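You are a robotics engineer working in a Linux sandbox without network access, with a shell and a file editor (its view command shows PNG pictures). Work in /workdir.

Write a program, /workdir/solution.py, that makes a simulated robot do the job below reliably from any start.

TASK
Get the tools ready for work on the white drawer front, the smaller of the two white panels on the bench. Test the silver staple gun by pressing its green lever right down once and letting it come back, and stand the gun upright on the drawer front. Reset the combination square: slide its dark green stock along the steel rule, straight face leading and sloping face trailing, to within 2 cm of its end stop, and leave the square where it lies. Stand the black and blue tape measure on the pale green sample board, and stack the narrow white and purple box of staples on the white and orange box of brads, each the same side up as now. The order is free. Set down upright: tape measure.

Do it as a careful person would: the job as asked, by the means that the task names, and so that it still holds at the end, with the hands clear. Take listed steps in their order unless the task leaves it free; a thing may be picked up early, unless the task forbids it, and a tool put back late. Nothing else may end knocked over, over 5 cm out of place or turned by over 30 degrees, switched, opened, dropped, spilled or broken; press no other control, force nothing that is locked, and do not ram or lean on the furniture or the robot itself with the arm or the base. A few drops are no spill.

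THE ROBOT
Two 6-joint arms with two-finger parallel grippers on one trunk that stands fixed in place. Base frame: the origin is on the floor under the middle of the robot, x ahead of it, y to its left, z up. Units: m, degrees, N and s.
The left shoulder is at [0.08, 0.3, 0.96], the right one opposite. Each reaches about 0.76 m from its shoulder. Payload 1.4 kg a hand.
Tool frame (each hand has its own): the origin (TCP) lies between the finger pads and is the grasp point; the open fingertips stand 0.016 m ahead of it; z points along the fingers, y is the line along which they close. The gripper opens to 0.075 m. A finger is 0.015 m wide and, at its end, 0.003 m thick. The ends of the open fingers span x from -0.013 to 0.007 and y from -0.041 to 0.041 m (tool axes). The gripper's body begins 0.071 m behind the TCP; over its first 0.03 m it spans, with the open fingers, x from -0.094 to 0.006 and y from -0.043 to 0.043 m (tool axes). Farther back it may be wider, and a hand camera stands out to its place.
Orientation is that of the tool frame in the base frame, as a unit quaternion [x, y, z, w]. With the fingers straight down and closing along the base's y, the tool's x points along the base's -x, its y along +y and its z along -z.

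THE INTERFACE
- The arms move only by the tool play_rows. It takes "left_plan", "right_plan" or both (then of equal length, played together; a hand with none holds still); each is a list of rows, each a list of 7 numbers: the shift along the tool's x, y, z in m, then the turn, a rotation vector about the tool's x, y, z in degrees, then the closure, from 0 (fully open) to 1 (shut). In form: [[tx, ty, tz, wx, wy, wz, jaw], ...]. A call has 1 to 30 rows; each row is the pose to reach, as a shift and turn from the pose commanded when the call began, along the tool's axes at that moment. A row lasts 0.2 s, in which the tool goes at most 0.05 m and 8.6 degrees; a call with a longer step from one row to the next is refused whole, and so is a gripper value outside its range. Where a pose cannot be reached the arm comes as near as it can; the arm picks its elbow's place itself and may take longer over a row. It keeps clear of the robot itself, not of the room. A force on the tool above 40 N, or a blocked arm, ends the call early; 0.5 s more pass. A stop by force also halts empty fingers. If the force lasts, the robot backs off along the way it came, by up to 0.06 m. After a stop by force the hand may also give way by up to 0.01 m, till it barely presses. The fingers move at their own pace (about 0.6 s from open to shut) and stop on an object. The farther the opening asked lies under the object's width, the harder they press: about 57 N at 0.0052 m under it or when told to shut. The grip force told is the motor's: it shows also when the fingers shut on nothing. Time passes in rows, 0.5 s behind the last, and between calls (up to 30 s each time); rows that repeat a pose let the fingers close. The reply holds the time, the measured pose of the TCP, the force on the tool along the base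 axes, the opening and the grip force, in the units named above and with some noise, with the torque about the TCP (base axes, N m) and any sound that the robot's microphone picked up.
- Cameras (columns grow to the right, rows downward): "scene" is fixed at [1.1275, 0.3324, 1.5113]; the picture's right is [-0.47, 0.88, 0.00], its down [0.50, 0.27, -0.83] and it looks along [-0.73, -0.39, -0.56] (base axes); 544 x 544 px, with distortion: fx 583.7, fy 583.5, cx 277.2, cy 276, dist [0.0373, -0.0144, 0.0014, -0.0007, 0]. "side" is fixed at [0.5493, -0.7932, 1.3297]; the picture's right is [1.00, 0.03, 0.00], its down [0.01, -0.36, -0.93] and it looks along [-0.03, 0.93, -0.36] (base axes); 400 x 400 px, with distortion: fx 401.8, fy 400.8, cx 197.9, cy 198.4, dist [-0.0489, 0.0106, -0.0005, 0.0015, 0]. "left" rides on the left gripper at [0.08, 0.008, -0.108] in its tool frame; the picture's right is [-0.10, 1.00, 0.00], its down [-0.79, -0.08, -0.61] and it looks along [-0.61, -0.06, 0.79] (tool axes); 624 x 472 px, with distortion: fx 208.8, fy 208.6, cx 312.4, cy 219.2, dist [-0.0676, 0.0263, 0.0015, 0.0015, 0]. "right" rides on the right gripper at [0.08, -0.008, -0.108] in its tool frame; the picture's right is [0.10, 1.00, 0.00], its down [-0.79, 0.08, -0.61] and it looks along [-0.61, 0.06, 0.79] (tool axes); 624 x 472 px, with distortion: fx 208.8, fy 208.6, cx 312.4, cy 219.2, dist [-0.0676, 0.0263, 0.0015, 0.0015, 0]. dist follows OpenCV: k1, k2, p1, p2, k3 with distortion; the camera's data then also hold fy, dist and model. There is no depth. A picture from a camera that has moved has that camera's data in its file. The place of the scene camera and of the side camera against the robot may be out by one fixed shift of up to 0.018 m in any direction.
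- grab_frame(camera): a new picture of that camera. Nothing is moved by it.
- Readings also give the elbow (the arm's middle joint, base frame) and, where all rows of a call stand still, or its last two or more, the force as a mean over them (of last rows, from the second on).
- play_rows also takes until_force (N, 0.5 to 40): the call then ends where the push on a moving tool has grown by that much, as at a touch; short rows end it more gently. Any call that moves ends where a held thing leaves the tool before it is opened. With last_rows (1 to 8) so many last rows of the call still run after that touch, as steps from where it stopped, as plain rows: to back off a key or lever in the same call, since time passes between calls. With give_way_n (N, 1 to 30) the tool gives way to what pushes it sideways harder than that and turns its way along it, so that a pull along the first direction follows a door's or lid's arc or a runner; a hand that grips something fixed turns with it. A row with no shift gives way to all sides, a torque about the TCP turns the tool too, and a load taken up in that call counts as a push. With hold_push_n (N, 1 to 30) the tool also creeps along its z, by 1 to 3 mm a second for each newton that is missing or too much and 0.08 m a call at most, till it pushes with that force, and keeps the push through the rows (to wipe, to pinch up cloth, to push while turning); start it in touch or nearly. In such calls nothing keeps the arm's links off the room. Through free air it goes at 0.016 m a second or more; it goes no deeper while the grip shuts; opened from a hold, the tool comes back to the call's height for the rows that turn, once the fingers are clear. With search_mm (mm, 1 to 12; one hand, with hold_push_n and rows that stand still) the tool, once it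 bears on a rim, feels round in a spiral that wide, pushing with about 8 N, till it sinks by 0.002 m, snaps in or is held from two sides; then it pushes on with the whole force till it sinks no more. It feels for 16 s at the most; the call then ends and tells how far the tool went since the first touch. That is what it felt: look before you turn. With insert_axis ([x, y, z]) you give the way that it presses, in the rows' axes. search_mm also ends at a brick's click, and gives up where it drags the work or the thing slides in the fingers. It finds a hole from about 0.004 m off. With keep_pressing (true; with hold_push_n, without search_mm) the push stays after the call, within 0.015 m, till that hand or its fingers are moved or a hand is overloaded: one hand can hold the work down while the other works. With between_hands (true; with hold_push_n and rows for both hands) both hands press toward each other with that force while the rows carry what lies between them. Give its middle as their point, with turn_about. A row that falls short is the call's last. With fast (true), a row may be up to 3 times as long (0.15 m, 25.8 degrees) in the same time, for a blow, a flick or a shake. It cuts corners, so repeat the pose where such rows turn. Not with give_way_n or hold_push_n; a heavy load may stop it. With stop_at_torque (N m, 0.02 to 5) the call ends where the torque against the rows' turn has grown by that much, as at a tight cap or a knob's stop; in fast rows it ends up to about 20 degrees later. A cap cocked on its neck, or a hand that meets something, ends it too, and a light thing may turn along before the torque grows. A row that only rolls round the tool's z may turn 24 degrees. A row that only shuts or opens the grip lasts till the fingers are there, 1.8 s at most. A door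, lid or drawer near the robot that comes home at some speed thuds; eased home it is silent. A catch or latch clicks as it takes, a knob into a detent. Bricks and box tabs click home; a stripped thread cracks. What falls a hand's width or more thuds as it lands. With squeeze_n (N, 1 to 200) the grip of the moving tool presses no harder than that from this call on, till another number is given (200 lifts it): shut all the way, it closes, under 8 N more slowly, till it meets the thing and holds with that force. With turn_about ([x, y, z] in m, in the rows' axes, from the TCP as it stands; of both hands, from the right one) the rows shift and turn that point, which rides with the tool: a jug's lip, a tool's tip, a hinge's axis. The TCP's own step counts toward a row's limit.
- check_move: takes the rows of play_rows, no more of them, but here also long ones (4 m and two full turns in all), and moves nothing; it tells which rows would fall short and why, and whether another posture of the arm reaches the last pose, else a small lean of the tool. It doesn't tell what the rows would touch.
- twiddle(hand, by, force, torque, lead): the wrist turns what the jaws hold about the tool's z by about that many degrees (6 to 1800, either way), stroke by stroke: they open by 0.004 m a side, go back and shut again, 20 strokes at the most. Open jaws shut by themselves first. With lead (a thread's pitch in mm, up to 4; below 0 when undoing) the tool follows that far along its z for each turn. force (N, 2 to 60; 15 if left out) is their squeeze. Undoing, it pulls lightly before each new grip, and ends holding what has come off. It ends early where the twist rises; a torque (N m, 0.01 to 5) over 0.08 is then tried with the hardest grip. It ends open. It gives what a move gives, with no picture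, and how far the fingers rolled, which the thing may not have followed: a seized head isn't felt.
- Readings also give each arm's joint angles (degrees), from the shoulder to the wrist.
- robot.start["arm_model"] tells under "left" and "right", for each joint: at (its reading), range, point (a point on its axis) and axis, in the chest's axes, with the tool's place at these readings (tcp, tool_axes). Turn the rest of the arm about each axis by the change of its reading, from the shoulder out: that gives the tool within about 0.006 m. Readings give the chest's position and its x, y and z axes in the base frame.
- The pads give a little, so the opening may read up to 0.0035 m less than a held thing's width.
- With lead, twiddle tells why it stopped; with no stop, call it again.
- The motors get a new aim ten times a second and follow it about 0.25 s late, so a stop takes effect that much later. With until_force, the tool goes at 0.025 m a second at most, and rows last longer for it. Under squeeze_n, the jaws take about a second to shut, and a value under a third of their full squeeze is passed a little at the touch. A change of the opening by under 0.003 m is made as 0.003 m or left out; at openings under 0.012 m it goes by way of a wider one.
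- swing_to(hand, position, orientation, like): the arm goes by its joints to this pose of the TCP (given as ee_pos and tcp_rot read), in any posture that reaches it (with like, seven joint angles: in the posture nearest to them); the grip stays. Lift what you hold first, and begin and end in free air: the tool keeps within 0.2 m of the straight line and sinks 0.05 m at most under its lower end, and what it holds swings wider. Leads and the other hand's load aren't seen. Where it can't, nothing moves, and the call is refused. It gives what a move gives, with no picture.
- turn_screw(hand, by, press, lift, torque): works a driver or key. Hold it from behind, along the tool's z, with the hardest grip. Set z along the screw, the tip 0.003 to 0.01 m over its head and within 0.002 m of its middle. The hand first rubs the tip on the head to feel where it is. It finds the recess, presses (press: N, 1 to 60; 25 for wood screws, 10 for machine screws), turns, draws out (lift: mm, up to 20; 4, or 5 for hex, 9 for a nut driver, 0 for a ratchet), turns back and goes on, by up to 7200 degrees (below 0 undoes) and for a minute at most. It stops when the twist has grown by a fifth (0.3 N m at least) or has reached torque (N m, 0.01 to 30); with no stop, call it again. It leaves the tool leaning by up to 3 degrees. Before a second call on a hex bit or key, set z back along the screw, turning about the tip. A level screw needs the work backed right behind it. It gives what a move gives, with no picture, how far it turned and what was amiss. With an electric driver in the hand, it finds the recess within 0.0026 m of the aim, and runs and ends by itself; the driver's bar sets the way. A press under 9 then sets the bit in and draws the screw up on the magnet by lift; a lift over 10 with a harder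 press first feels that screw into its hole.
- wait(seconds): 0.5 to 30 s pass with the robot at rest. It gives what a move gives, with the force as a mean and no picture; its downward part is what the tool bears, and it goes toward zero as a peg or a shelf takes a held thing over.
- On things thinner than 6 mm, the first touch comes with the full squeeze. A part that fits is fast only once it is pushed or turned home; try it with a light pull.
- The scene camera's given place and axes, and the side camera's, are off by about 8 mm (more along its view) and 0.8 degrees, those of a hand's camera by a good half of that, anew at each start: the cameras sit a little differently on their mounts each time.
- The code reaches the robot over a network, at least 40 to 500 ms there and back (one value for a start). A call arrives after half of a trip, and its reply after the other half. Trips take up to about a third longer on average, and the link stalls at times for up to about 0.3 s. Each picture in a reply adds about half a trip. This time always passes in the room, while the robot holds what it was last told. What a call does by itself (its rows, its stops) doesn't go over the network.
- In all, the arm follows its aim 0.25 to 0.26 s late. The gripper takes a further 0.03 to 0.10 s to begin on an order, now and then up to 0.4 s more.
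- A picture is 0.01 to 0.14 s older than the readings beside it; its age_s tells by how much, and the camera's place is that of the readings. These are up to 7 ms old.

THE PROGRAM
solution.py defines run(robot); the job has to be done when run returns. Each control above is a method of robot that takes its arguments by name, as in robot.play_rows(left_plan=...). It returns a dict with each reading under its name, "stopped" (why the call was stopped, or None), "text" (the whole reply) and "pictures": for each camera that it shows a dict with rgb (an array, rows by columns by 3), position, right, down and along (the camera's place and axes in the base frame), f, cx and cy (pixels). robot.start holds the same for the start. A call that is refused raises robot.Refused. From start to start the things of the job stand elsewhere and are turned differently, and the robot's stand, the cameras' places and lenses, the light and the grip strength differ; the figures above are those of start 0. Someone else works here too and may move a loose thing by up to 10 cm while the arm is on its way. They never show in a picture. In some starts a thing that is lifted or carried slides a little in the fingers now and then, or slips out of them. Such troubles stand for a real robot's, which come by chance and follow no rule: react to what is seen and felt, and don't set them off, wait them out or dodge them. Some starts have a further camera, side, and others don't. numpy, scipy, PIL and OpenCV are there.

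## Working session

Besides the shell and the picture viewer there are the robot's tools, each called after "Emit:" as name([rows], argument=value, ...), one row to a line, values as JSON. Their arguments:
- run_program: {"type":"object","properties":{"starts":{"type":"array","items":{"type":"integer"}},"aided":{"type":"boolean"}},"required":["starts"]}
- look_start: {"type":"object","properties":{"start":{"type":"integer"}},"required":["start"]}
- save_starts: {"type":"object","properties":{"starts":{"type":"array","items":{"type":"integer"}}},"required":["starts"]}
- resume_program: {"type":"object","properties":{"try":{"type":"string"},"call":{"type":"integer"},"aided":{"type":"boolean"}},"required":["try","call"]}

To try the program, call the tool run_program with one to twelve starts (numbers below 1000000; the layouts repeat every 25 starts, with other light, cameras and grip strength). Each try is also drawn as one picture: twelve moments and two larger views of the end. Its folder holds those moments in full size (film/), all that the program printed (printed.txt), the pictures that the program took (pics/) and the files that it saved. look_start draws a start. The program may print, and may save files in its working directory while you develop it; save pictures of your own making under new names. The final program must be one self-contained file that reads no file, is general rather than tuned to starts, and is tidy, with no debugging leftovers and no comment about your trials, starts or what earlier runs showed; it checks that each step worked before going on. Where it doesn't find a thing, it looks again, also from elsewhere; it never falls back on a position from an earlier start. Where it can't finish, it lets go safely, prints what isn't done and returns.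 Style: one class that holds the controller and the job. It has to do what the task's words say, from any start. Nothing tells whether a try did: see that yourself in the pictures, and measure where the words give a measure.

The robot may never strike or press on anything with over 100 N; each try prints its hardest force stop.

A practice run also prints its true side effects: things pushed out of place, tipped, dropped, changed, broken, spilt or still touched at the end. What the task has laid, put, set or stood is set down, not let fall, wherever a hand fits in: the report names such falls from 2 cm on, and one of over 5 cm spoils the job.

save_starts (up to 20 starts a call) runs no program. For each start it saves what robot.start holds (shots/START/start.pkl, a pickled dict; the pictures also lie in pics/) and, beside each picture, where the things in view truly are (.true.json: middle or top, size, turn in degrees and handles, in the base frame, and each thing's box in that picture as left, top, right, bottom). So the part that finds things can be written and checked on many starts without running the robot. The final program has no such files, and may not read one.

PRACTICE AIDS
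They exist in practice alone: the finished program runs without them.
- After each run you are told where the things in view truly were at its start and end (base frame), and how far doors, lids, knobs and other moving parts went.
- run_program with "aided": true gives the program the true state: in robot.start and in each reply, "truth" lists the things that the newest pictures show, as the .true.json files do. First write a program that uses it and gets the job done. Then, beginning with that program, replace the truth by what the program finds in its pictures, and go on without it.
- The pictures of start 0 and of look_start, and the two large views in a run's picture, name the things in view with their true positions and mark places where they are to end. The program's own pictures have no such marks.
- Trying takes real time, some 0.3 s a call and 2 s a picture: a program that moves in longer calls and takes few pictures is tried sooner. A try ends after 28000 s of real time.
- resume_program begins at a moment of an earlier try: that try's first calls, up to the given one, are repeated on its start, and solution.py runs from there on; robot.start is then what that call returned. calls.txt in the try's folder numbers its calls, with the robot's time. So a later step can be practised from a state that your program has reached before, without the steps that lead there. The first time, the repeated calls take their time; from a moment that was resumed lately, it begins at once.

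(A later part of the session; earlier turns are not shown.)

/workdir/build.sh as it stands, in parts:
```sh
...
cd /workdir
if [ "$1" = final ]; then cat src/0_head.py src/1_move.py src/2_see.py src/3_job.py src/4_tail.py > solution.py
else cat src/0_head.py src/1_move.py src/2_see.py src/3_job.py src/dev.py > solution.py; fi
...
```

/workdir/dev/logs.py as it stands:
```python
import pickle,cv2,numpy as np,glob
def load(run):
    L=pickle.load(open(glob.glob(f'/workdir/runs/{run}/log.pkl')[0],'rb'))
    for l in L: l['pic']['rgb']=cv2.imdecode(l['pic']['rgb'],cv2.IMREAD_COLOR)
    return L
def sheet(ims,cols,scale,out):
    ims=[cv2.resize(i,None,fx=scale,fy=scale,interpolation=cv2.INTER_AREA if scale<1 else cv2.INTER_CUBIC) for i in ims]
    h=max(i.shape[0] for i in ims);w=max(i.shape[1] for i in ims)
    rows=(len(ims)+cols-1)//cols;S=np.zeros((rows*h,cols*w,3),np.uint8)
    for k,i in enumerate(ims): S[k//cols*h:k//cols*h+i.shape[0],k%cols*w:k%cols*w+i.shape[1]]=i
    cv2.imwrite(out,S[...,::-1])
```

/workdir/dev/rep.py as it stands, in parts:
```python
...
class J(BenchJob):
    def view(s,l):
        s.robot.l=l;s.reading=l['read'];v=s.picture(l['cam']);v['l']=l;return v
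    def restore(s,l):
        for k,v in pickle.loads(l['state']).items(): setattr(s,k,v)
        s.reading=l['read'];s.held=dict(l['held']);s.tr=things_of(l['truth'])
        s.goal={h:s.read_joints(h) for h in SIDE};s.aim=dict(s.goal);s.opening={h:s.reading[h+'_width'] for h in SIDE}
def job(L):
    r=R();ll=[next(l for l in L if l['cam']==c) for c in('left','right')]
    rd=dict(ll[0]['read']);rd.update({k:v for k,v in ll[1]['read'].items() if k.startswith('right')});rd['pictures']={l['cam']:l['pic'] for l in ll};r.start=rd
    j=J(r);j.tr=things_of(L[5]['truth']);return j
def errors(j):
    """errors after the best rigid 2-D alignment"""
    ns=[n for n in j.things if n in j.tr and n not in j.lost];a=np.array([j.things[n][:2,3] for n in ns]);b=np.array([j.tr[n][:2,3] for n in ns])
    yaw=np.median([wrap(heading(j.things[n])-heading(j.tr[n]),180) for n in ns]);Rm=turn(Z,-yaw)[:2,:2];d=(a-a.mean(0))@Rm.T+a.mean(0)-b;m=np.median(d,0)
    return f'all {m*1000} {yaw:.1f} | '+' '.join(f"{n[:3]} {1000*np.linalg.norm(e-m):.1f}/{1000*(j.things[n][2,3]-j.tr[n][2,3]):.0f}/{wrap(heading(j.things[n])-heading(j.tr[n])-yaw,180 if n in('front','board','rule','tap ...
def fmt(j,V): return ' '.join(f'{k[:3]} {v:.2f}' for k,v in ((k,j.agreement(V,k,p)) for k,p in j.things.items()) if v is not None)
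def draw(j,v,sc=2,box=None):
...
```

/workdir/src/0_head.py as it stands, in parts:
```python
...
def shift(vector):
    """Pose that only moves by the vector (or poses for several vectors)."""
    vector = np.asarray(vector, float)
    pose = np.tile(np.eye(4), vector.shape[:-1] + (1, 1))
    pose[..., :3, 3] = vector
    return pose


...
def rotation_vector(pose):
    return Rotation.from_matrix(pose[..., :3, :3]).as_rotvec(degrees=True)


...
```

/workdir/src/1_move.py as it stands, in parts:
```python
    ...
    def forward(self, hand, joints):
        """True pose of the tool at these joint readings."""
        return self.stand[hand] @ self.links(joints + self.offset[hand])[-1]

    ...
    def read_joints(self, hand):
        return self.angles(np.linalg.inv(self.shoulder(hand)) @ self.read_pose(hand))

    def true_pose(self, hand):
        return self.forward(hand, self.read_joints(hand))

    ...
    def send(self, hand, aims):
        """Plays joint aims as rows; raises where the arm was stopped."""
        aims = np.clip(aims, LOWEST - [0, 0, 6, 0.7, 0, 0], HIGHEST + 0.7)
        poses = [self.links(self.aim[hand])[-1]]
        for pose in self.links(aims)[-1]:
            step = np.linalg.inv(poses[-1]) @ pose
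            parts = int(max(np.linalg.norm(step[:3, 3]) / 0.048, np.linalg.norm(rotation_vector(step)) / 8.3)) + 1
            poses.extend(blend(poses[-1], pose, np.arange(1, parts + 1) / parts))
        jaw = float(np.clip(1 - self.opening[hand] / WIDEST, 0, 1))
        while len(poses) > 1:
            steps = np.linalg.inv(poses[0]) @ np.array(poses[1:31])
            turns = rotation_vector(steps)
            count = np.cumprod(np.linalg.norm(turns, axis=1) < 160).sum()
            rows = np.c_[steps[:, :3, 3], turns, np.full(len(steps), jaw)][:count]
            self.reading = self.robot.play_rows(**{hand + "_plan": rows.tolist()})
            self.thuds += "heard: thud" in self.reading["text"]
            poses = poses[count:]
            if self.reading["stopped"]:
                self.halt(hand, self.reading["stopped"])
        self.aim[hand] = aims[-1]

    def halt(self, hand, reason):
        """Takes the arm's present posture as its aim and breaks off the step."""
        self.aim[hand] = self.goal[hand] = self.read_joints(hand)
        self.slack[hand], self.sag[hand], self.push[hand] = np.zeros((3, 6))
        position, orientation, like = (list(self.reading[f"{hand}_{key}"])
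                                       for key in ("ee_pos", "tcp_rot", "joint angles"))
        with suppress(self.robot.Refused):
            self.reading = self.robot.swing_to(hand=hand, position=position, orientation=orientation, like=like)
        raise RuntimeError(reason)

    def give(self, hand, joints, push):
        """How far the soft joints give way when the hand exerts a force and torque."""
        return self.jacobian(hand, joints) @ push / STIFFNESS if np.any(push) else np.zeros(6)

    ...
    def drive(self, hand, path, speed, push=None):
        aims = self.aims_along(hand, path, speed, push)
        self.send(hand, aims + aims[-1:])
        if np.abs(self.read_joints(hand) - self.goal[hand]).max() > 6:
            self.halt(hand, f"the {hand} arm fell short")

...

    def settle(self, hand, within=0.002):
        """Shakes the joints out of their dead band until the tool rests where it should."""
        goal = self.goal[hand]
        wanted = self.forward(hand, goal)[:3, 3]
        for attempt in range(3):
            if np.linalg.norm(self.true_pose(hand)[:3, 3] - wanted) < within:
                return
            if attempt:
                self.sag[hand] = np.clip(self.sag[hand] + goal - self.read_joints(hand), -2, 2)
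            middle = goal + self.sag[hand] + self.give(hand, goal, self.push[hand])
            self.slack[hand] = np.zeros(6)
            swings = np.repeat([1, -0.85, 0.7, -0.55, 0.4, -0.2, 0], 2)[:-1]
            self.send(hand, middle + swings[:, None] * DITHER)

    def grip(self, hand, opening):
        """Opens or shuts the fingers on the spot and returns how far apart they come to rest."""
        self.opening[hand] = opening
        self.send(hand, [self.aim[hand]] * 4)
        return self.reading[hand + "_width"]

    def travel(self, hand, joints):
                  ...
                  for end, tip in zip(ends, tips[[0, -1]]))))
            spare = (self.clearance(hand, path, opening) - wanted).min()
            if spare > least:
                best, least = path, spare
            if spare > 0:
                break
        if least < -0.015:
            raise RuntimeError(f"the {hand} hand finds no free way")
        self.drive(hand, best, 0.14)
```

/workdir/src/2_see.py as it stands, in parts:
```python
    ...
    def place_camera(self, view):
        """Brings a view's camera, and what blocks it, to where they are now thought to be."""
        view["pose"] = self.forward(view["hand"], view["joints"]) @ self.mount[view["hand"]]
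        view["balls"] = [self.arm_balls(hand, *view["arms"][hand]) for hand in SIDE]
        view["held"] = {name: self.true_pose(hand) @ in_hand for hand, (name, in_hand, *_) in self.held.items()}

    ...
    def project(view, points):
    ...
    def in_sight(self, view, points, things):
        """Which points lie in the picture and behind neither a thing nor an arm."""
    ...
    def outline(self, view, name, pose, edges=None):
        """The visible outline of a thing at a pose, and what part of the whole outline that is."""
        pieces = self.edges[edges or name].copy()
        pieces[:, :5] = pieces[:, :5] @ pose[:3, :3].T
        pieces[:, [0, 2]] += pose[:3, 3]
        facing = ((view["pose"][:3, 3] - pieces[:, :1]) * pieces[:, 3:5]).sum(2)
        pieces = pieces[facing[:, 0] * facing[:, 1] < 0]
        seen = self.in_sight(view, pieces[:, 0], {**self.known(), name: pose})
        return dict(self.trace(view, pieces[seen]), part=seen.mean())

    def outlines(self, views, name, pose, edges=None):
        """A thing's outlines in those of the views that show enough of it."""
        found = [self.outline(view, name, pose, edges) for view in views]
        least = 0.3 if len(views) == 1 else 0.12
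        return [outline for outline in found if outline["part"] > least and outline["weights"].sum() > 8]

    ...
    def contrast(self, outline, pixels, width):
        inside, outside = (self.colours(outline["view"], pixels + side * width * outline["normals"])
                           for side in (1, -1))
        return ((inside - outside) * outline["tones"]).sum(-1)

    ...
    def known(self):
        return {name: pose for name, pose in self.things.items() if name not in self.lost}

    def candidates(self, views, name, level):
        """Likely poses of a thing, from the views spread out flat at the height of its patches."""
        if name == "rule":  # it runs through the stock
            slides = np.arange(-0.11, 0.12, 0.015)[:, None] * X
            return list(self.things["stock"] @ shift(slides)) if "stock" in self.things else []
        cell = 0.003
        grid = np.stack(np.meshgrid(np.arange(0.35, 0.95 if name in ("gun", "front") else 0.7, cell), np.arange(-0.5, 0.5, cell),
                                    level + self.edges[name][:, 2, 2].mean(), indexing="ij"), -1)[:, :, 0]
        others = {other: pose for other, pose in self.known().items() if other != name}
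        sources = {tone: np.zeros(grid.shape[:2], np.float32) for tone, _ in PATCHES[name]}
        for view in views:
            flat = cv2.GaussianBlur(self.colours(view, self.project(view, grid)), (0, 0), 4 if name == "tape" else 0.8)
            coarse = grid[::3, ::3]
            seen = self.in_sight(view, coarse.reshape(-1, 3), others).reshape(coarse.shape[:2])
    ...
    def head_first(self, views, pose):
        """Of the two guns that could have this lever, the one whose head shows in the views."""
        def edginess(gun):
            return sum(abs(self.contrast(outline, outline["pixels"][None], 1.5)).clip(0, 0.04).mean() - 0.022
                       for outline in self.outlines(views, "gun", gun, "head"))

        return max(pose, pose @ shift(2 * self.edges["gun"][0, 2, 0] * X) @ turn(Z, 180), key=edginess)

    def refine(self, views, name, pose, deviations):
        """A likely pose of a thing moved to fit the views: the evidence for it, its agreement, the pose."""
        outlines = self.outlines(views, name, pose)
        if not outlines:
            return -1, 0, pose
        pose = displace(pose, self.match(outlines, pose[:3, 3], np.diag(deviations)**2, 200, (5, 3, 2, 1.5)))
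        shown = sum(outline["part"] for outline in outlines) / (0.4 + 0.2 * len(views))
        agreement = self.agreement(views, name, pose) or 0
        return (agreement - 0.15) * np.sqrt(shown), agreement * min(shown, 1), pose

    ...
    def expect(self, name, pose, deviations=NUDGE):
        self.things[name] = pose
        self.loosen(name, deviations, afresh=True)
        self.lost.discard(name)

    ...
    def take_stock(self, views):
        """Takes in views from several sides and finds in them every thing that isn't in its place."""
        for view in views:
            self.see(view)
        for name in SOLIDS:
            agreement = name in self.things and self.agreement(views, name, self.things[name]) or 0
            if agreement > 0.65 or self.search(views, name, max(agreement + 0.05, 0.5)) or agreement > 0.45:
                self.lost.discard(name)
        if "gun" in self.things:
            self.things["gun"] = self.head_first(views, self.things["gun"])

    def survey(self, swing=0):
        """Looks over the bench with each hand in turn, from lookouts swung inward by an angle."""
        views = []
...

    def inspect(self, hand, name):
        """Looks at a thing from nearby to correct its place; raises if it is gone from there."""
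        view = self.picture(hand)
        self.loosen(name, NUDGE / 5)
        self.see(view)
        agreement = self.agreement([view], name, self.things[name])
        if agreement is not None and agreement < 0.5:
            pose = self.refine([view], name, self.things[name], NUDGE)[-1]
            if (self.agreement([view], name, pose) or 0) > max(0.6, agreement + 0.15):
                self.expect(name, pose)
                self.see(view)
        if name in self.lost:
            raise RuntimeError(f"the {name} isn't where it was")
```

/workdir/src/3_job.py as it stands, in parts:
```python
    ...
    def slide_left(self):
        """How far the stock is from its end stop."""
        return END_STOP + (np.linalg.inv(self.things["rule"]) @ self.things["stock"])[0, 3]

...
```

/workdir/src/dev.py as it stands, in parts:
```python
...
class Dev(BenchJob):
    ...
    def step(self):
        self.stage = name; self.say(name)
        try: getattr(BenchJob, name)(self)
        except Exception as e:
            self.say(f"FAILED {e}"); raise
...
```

```bash
cd /workdir/dev; cat > t_held.py <<'E'
from rep import *
ims=[]
for a in sys.argv[1:]:
    run,i=a.split(':');L=load(run);j=job(L);l=L[int(i)];j.restore(l);v=j.view(l);j.place_camera(v)
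    name=list(v['held'])[0];j.things={name:v['held'][name]};j.lost=set();j.held={}
    ims.append(draw(j,v,1,(110,0,510,330)));print(a,name,fmt(j,[v]))
sheet(ims,4,1,'/workdir/view/a.png')
E
python3 t_held.py 019_start41:27 019_start41:28 019_start42:27 019_start32:28 019_start41:39 019_start32:38 019_start43:41 019_start42:39
```

```text
019_start41:27 tape tap 0.51
019_start41:28 tape tap 0.38
019_start42:27 tape tap 0.50
019_start32:28 tape tap 0.94
019_start41:39 staples sta 0.72
019_start32:38 staples sta 0.53
019_start43:41 staples sta 0.70
019_start42:39 staples sta 0.90
```

View /workdir/view/a.png

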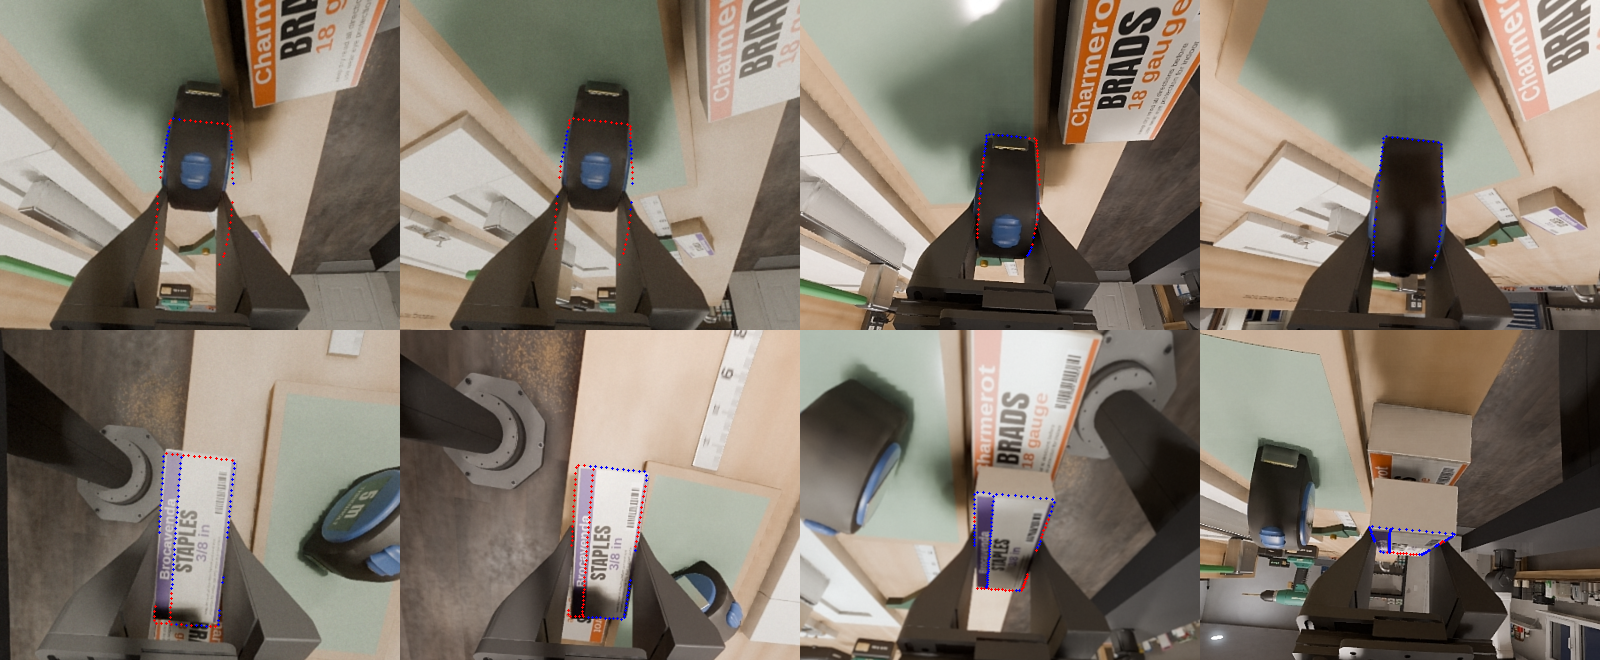

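```bash
cd /workdir; mkdir -p backup; cp -r src backup/src_019; cat > /tmp/ed.py <<'E'
def sub(f, a, b):
    p='/workdir/src/'+f; s=open(p).read()
    assert s.count(a)==1, (f, s.count(a), a[:60])
    open(p,'w').write(s.replace(a,b))
def between(f, a, b, new):
    p='/workdir/src/'+f; s=open(p).read()
    i=s.index(a); j=s.index(b,i+1)
    open(p,'w').write(s[:i]+new+s[j:])
E
cp /tmp/ed.py dev/ed.py; cd dev; python3 - <<'E'
from ed import *
between('1_move.py','    def halt(','    def give(','''    def halt(self, reason):
        """Takes the arms' present postures as their aims and breaks off the step."""
        for hand in SIDE:
            self.aim[hand] = self.goal[hand] = self.read_joints(hand)
            self.slack[hand], self.sag[hand], self.push[hand] = np.zeros((3, 6))
            position, orientation, like = (list(self.reading[f"{hand}_{key}"])
                                           for key in ("ee_pos", "tcp_rot", "joint angles"))
            with suppress(self.robot.Refused):
                self.reading = self.robot.swing_to(hand=hand, position=position, orientation=orientation, like=like)
        raise RuntimeError(reason)

''')
sub('1_move.py','self.halt(hand, self.reading["stopped"])','self.halt(self.reading["stopped"])')
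sub('1_move.py','self.halt(hand, f"the','self.halt(f"the')
between('1_move.py','    def settle(','    def grip(','''    def miss(self, hand):
        """Where the tool is, seen from where it should be."""
        return (self.true_pose(hand) - self.forward(hand, self.goal[hand]))[:3, 3]

    def shake(self, hand):
        """Swings the joints out of their dead band; returns how far off the tool comes to rest."""
        goal = self.goal[hand]
        middle = goal + self.sag[hand] + self.give(hand, goal, self.push[hand])
        swings = np.repeat([1, -0.85, 0.7, -0.55, 0.4, -0.2, 0], 2)[:-1]
        self.slack[hand] = np.zeros(6)
        self.send(hand, middle + swings[:, None] * DITHER)
        return np.linalg.norm(self.miss(hand))

    def settle(self, hand, within=0.002):
        """Brings the tool to rest where it should be, but doesn't push against what is in its way."""
        if np.linalg.norm(self.miss(hand)) < within:
            return
        before, sag = self.shake(hand), self.sag[hand]
        if within < before < 0.012:
            self.sag[hand] = sag + self.goal[hand] - self.read_joints(hand)
            if self.shake(hand) > max(0.7 * before, within):
                self.sag[hand] = sag

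''')
sub('1_move.py','''        self.drive(hand, best, 0.14)''','''        self.sag[hand] = np.zeros(6)
        self.drive(hand, best, 0.14)''')

sub('2_see.py','''        if name == "rule":  # it runs through the stock
            slides = np.arange(-0.11, 0.12, 0.015)[:, None] * X
            return list(self.things["stock"] @ shift(slides)) if "stock" in self.things else []
''','')
sub('2_see.py','''    def refine(self''','''    def find_rule(self, views):
        """Finds the rule, which runs through the stock, by how far its edges go to either side."""
        def evidence(rule):
            return sum((np.tanh(self.contrast(outline, outline["pixels"][None], 2)[0] / 0.05) - 0.3)
                       @ outline["weights"] for outline in self.outlines(views, "rule", rule))

        rule = max(self.things["stock"] @ shift(np.outer(np.arange(-0.1, 0.085, 0.004), X)), key=evidence)
        if evidence(rule) < 0:
            self.lost.add("rule")
        elif "rule" in self.lost or np.linalg.norm((rule - self.things["rule"])[:3, 3]) > 0.01:
            self.expect("rule", rule)

    def refine(self''')
sub('2_see.py','''        for name in SOLIDS:
            agreement = name in''','''        for name in [name for name in SOLIDS if name != "rule"]:
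            agreement = name in''')
sub('2_see.py','''            self.things["gun"] = self.head_first(views, self.things["gun"])
''','''            self.things["gun"] = self.head_first(views, self.things["gun"])
        if "stock" not in self.lost:
            self.find_rule(views)
''')
sub('2_see.py','''    def inspect(self''','''    def follow_load(self, view):
        """Corrects where a held thing sits in the fingers if a view shows that it has slid down."""
        hand = view["hand"]
        name, in_hand, *rest = self.held[hand]
        pose = view["held"].pop(name)
        finds = [self.refine([view], name, shift(-drop * Z) @ pose, [0.002, 0.002, 0.003, 2, 2, 2])
                 for drop in np.arange(0, SOLIDS[name][-1][-1] / 1500, 0.007)]
        evidence, _, found = max(finds, key=lambda find: find[0])
        drop = pose[2, 3] - found[2, 3]
        if evidence > finds[0][0] + 0.15 and drop > 0.005:
            self.held[hand] = name, np.linalg.inv(self.true_pose(hand)) @ shift(-drop * Z) @ pose, *rest
        self.place_camera(view)

    def inspect(self''')
E
cat > t_load.py <<'E'
from rep import *
import glob
for run in sorted(r.split('/')[-2] for p in sys.argv[1:] for r in glob.glob(f'../runs/{p}*/log.pkl')):
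    L=load(run);j=job(L);out=[]
    for i,l in enumerate(L):
        if l['cam'] not in l.get('held',{}): continue
        j.restore(l);v=j.view(l);j.place_camera(v);name=list(v['held'])[0];pose=v['held'].pop(name)
        F=[j.refine([v],name,shift(-d*Z)@pose,[.002,.002,.003,2,2,2]) for d in np.arange(0,SOLIDS[name][-1][-1]/1500,.007)]
        e,_,f=max(F,key=lambda x:x[0])
        out.append(f"{i}{name[0]} {F[0][0]:.2f}>{e:.2f} {1000*(pose-f)[2,3]:.0f}/{1000*(pose-j.tr[name])[2,3]:.0f}")
    print(run[-7:],' | '.join(out[:8]))
E
python3 t_load.py 017 019
```

```text
_start0 27t 0.73>0.73 2/1 | 28t 0.61>0.61 1/-0 | 38s 0.79>0.81 4/5 | 39s 0.80>0.89 6/5
_start3 27t 0.51>0.52 7/1 | 28t 0.59>0.59 -7/0 | 38s 0.61>0.72 4/2 | 39s 0.84>0.95 2/2
_start4 
_start8 27t 0.50>0.50 -3/2 | 28t 0.56>0.56 -2/2 | 38s 0.55>0.91 4/5 | 39s 0.87>0.90 4/4
start28 27t 0.49>0.49 1/0 | 28t 0.65>0.65 -9/0 | 38s 0.61>0.61 5/-0 | 39s 0.59>0.71 4/1
start29 59s 0.83>0.83 1/1 | 60s 0.74>0.83 5/-1
start30 27t 0.81>0.81 -2/1 | 28t 0.73>0.73 -1/0 | 38s 0.81>0.96 -1/1 | 39s 0.93>0.93 -2/0
start32 27t 0.72>0.72 -2/0 | 28t 0.78>0.83 1/-1 | 38s 0.77>0.83 7/-0 | 39s 0.75>0.81 5/1
start34 27t 0.59>0.59 -1/-0 | 28t 0.56>0.56 -3/0 | 41s 0.64>0.64 2/3 | 42s 0.77>0.77 2/5
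start41 27t 0.52>0.76 25/38 | 28t 0.48>0.79 27/39 | 38s 0.89>0.89 -2/3 | 39s 0.86>0.86 2/1 | 55s 0.77>0.77 10/31
start42 27t 0.61>0.61 2/0 | 28t 0.56>0.61 2/-1 | 38s 0.97>0.97 -1/-1 | 39s 0.98>0.99 -0/-1
start43 27t 0.68>0.72 3/6 | 28t 0.64>0.71 5/5 | 41s 0.71>0.89 1/0 | 42s 0.79>0.80 7/-0
```

```bash
cd /workdir/dev; sed -i 's/\[.002,.002,.003,2,2,2\]/[.001,.001,.003,1,1,1.5]/' t_load.py; python3 t_load.py 019_start4 019_start3; python3 - <<'E'
from rep import *
L=load('019_start41');j=job(L);l=L[27];j.restore(l);v=j.view(l);j.place_camera(v);pose=v['held'].pop('tape')
print(np.round(1000*(np.linalg.inv(pose)@j.tr['tape'])[:3,3]),rotation_vector(np.linalg.inv(pose)@j.tr['tape']), errors(j))
print([(round(d*1000),round(j.agreement([v],'tape',shift(-d*Z)@pose),2)) for d in np.arange(0,.05,.004)])
E
```

```text
start30 27t 0.76>0.76 -3/1 | 28t 0.67>0.67 -2/0 | 38s 0.79>0.79 -4/1 | 39s 0.93>0.93 -1/0
start32 27t 0.77>0.77 2/0 | 28t 0.80>0.81 0/-1 | 38s 0.74>0.79 13/-0 | 39s 0.82>0.82 5/1
start34 27t 0.59>0.60 -2/-0 | 28t 0.58>0.58 -1/0 | 41s 0.64>0.68 3/3 | 42s 0.68>0.74 3/5
start41 27t 0.60>0.75 26/38 | 28t 0.52>0.80 26/39 | 38s 0.89>0.89 -1/3 | 39s 0.93>0.93 -2/1 | 55s 0.64>0.86 21/31
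start42 27t 0.61>0.64 2/0 | 28t 0.65>0.65 -1/-1 | 38s 0.97>0.98 -0/-1 | 39s 0.69>0.99 -1/-1
start43 27t 0.62>0.66 4/6 | 28t 0.53>0.82 4/5 | 41s 0.58>0.78 5/0 | 42s 0.75>0.77 6/-0
[  2.  -6. -38.] [-0.8 -0.9  0.3] all [4.2 4.5] 0.7 | sta 0.6/0/0.0 fro 2.0/-0/0.0 sto 1.2/0/-0.2 bra 0.3/-0/0.3 boa 0.7/0/-0.0 rul 0.7/-0/0.0 gun 2.7/0/-0.8 lost 
[(0, np.float64(0.51)), (4, np.float64(0.56)), (8, np.float64(0.55)), (12, np.float64(0.54)), (16, np.float64(0.53)), (20, np.float64(0.53)), (24, np.float64(0.77)), (28, np.float64(0.53)), (32, np.float64(0.48)), (36, np.float64(0.48)), (40, np.float64(0.56)), (44, np.float64(0.47)), (48, np.float64(0.38))]
```

```bash
cd /workdir/dev; python3 - <<'E'
from rep import *
L=load('019_start41');j=job(L);l=L[27];j.restore(l);v=j.view(l);j.place_camera(v);pose=v['held'].pop('tape');j.held={};ims=[]
for d in(.025,.039):
    j.things={'tape':shift(-d*Z)@pose};ims.append(draw(j,v,4,(240,60,360,240)))
l=L[26];j.restore(l);v=j.view(l);ims.append(draw(j,v,4,(240,100,360,300)))
sheet(ims,3,1,'/workdir/view/a.png')
E
```

```text
(no output)
```

View /workdir/view/a.png

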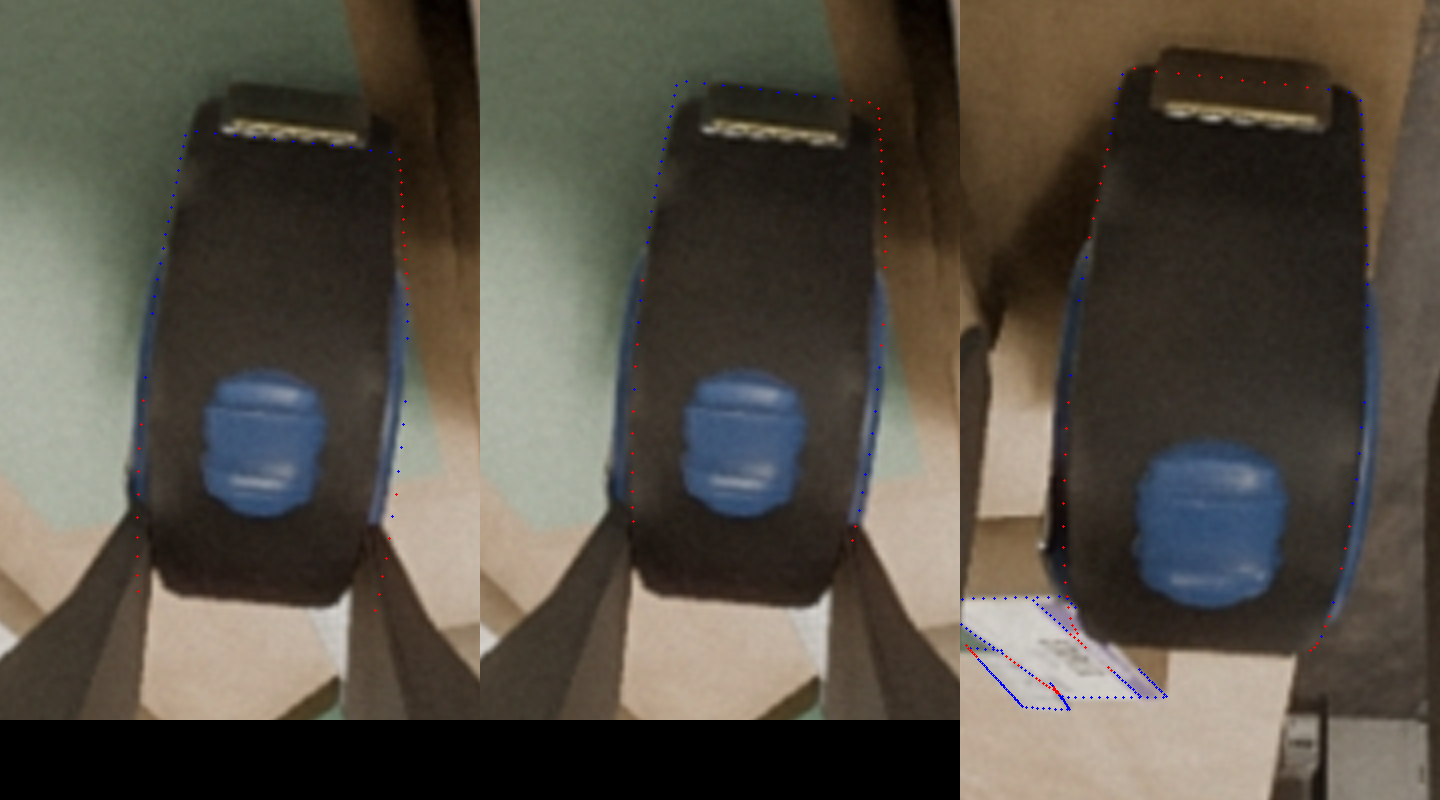

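```bash
cd /workdir/dev; python3 - <<'E'
from ed import *
sub('2_see.py','''        seen = self.in_sight(view, pieces[:, 0], {**self.known(), name: pose})
''','''        things = {**self.known(), name: pose}
        if name == "tape":  # the corners of its boxes would hide its round top
            del things[name]
        seen = self.in_sight(view, pieces[:, 0], things)
''')
sub('2_see.py','[0.002, 0.002, 0.003, 2, 2, 2])','[0.001, 0.001, 0.003, 1, 1, 1.5])')
E
python3 t_load.py 019_start4 019_start3 017_start3
cat > t_survey.py <<'E'
from rep import *
import glob
def survey(L):
    j=job(L);V=[j.view(l) for l in L[:6]];it=iter(V)
    j.travel=lambda *a:None;j.picture=lambda h:next(it);j.survey()
    return j,V
if __name__=='__main__':
  for run in sorted(r.split('/')[-2] for p in sys.argv[1:] for r in glob.glob(f'../runs/{p}*/log.pkl')):
    t=time.time();j,V=survey(load(run));print(run[-7:],errors(j),'%.0fs'%(time.time()-t),'tap %.2f min %.2f'%(j.agreement(V,'tape',j.things['tape']),min(j.agreement(V,k,p) or 0 for k,p in j.things.items())),'%.4f'%j.slide_left(),flush=True)
E
(python3 t_survey.py 019_start2 019_start3 017_start0 > /tmp/a.txt &  python3 t_survey.py 019_start4 017_start3 017_start8 > /tmp/b.txt; wait); cat /tmp/a.txt /tmp/b.txt
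```

```text
_start3 27t 0.77>0.77 -5/1 | 28t 0.81>0.81 -5/0 | 38s 0.72>0.72 4/2 | 39s 0.84>0.86 3/2
start30 27t 0.63>0.77 -2/1 | 28t 0.71>0.71 -4/0 | 38s 0.79>0.79 -4/1 | 39s 0.93>0.93 -1/0
start32 27t 0.78>0.79 -3/0 | 28t 0.90>0.90 -3/-1 | 38s 0.74>0.79 13/-0 | 39s 0.82>0.82 5/1
start34 27t 0.58>0.65 -3/-0 | 28t 0.43>0.67 -2/0 | 41s 0.64>0.68 3/3 | 42s 0.68>0.74 3/5
start41 27t 0.56>0.71 36/38 | 28t 0.54>0.77 26/39 | 38s 0.89>0.89 -1/3 | 39s 0.93>0.93 -2/1 | 55s 0.64>0.86 21/31
start42 27t 0.77>0.77 -2/0 | 28t 0.79>0.79 -3/-1 | 38s 0.97>0.98 -0/-1 | 39s 0.69>0.99 -1/-1
start43 27t 0.96>0.96 1/6 | 28t 0.62>0.94 2/5 | 41s 0.58>0.78 5/0 | 42s 0.75>0.77 6/-0
_start0 all [ 2.9 -0.9] 0.0 | gun 3.4/-0/-0.0 sta 0.6/0/-0.5 sto 1.2/0/-0.3 fro 2.8/-0/0.0 bra 0.3/0/0.3 tap 1.0/3/0.2 boa 0.3/0/-0.2 rul 0.1/-0/0.1 lost  7s tap 0.71 min 0.71 0.0802
start28 all [-0.4  5. ] 0.4 | gun 3.6/0/-0.1 sta 1.6/-0/-0.0 fro 4.2/0/0.3 sto 0.5/0/-0.3 bra 0.7/0/0.4 tap 0.5/0/-0.4 boa 0.3/-0/0.2 rul 1.5/-0/0.0 lost  7s tap 0.90 min 0.82 0.0809
start29 all [ 4.8 -1.4] 0.2 | gun 3.6/-0/-0.4 sto 1.3/0/-0.9 fro 2.9/0/0.1 sta 1.0/0/0.1 bra 0.3/-0/-0.0 tap 0.6/0/0.0 boa 0.8/0/-0.2 rul 0.2/-0/0.0 lost  7s tap 0.78 min 0.78 0.0801
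start30 all [ 2.  -0.7] -0.3 | gun 2.7/-0/0.1 sta 1.1/0/-0.1 sto 0.7/0/-0.1 fro 1.5/0/-0.1 bra 0.3/-0/0.3 tap 0.6/0/-0.1 boa 0.1/0/0.1 rul 0.5/-0/0.2 lost  7s tap 0.82 min 0.82 0.0801
start32 all [ 0.7 -3.4] -0.1 | gun 3.0/-0/-0.1 sta 1.1/-0/-0.3 sto 1.6/0/0.0 fro 1.8/0/0.2 bra 0.3/-0/0.2 tap 0.9/0/0.1 boa 0.4/0/-0.2 rul 1.1/-0/-0.0 lost  6s tap 0.91 min 0.86 0.0809
start34 all [8.7 5. ] 0.6 | gun 3.3/-0/-0.1 sto 2.2/0/-0.5 fro 1.4/0/-0.0 sta 0.6/0/0.2 bra 0.4/-0/0.3 tap 0.7/-0/-0.9 boa 0.5/0/0.0 rul 0.5/-0/0.2 lost  8s tap 0.78 min 0.78 0.0800
_start3 all [0.5 4.6] 0.4 | gun 3.7/-0/-0.2 sta 1.6/-0/-0.0 fro 4.0/0/0.3 sto 0.5/0/-0.6 bra 0.5/0/0.5 tap 0.3/0/-0.1 boa 0.3/0/0.0 rul 1.5/-0/0.2 lost  7s tap 0.91 min 0.86 0.0805
_start8 all [8.1 9.7] 1.5 | gun 3.2/-0/0.3 sta 1.1/0/0.2 sto 1.1/0/-0.3 fro 2.3/-0/-0.1 bra 0.4/-0/0.7 tap 1.6/0/-0.2 boa 10.6/-0/-0.0 rul 0.8/-0/0.0 lost  8s tap 0.72 min 0.72 0.0808
start41 all [4.3 6.6] 1.0 | gun 2.6/-0/0.5 sta 0.9/0/-0.1 fro 2.1/0/0.0 sto 1.2/0/-0.4 bra 0.2/-0/0.3 tap 1.3/0/0.1 boa 0.7/0/-0.0 rul 0.7/-0/-0.0 lost  8s tap 0.74 min 0.74 0.0806
start42 all [-2.6 -2.4] 0.1 | gun 2.5/-0/0.2 fro 2.1/-0/-0.1 sta 1.0/-0/0.1 sto 1.1/0/-0.3 bra 0.5/-0/0.1 tap 2.1/0/0.0 boa 0.6/0/-0.2 rul 0.8/-0/-0.0 lost  7s tap 0.68 min 0.68 0.0806
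start43 all [0.6 0.7] 0.1 | gun 3.0/-0/0.2 fro 2.3/0/0.0 sta 0.8/0/0.3 sto 2.2/-0/-0.6 bra 0.4/-0/0.2 tap 1.0/0/-1.6 boa 1.0/-0/-0.1 rul 0.4/-0/-0.0 lost  6s tap 0.78 min 0.78 0.0802
```

```bash
cd /workdir/dev; python3 - <<'E'
from t_survey import *
ims=[]
for run in('017_start0','019_start42','019_start41'):
    j,V=survey(load(run))
    for v in (V[1],V[2],V[4],V[5]):
        u=j.project(v,j.things['tape'][:3,3]+.033*Z).astype(int);ims.append(draw(j,v,4,(u[0]-45,max(u[1]-42,0),u[0]+45,u[1]+42)))
sheet(ims,4,1,'/workdir/view/a.png')
E
```

```text
(no output)
```

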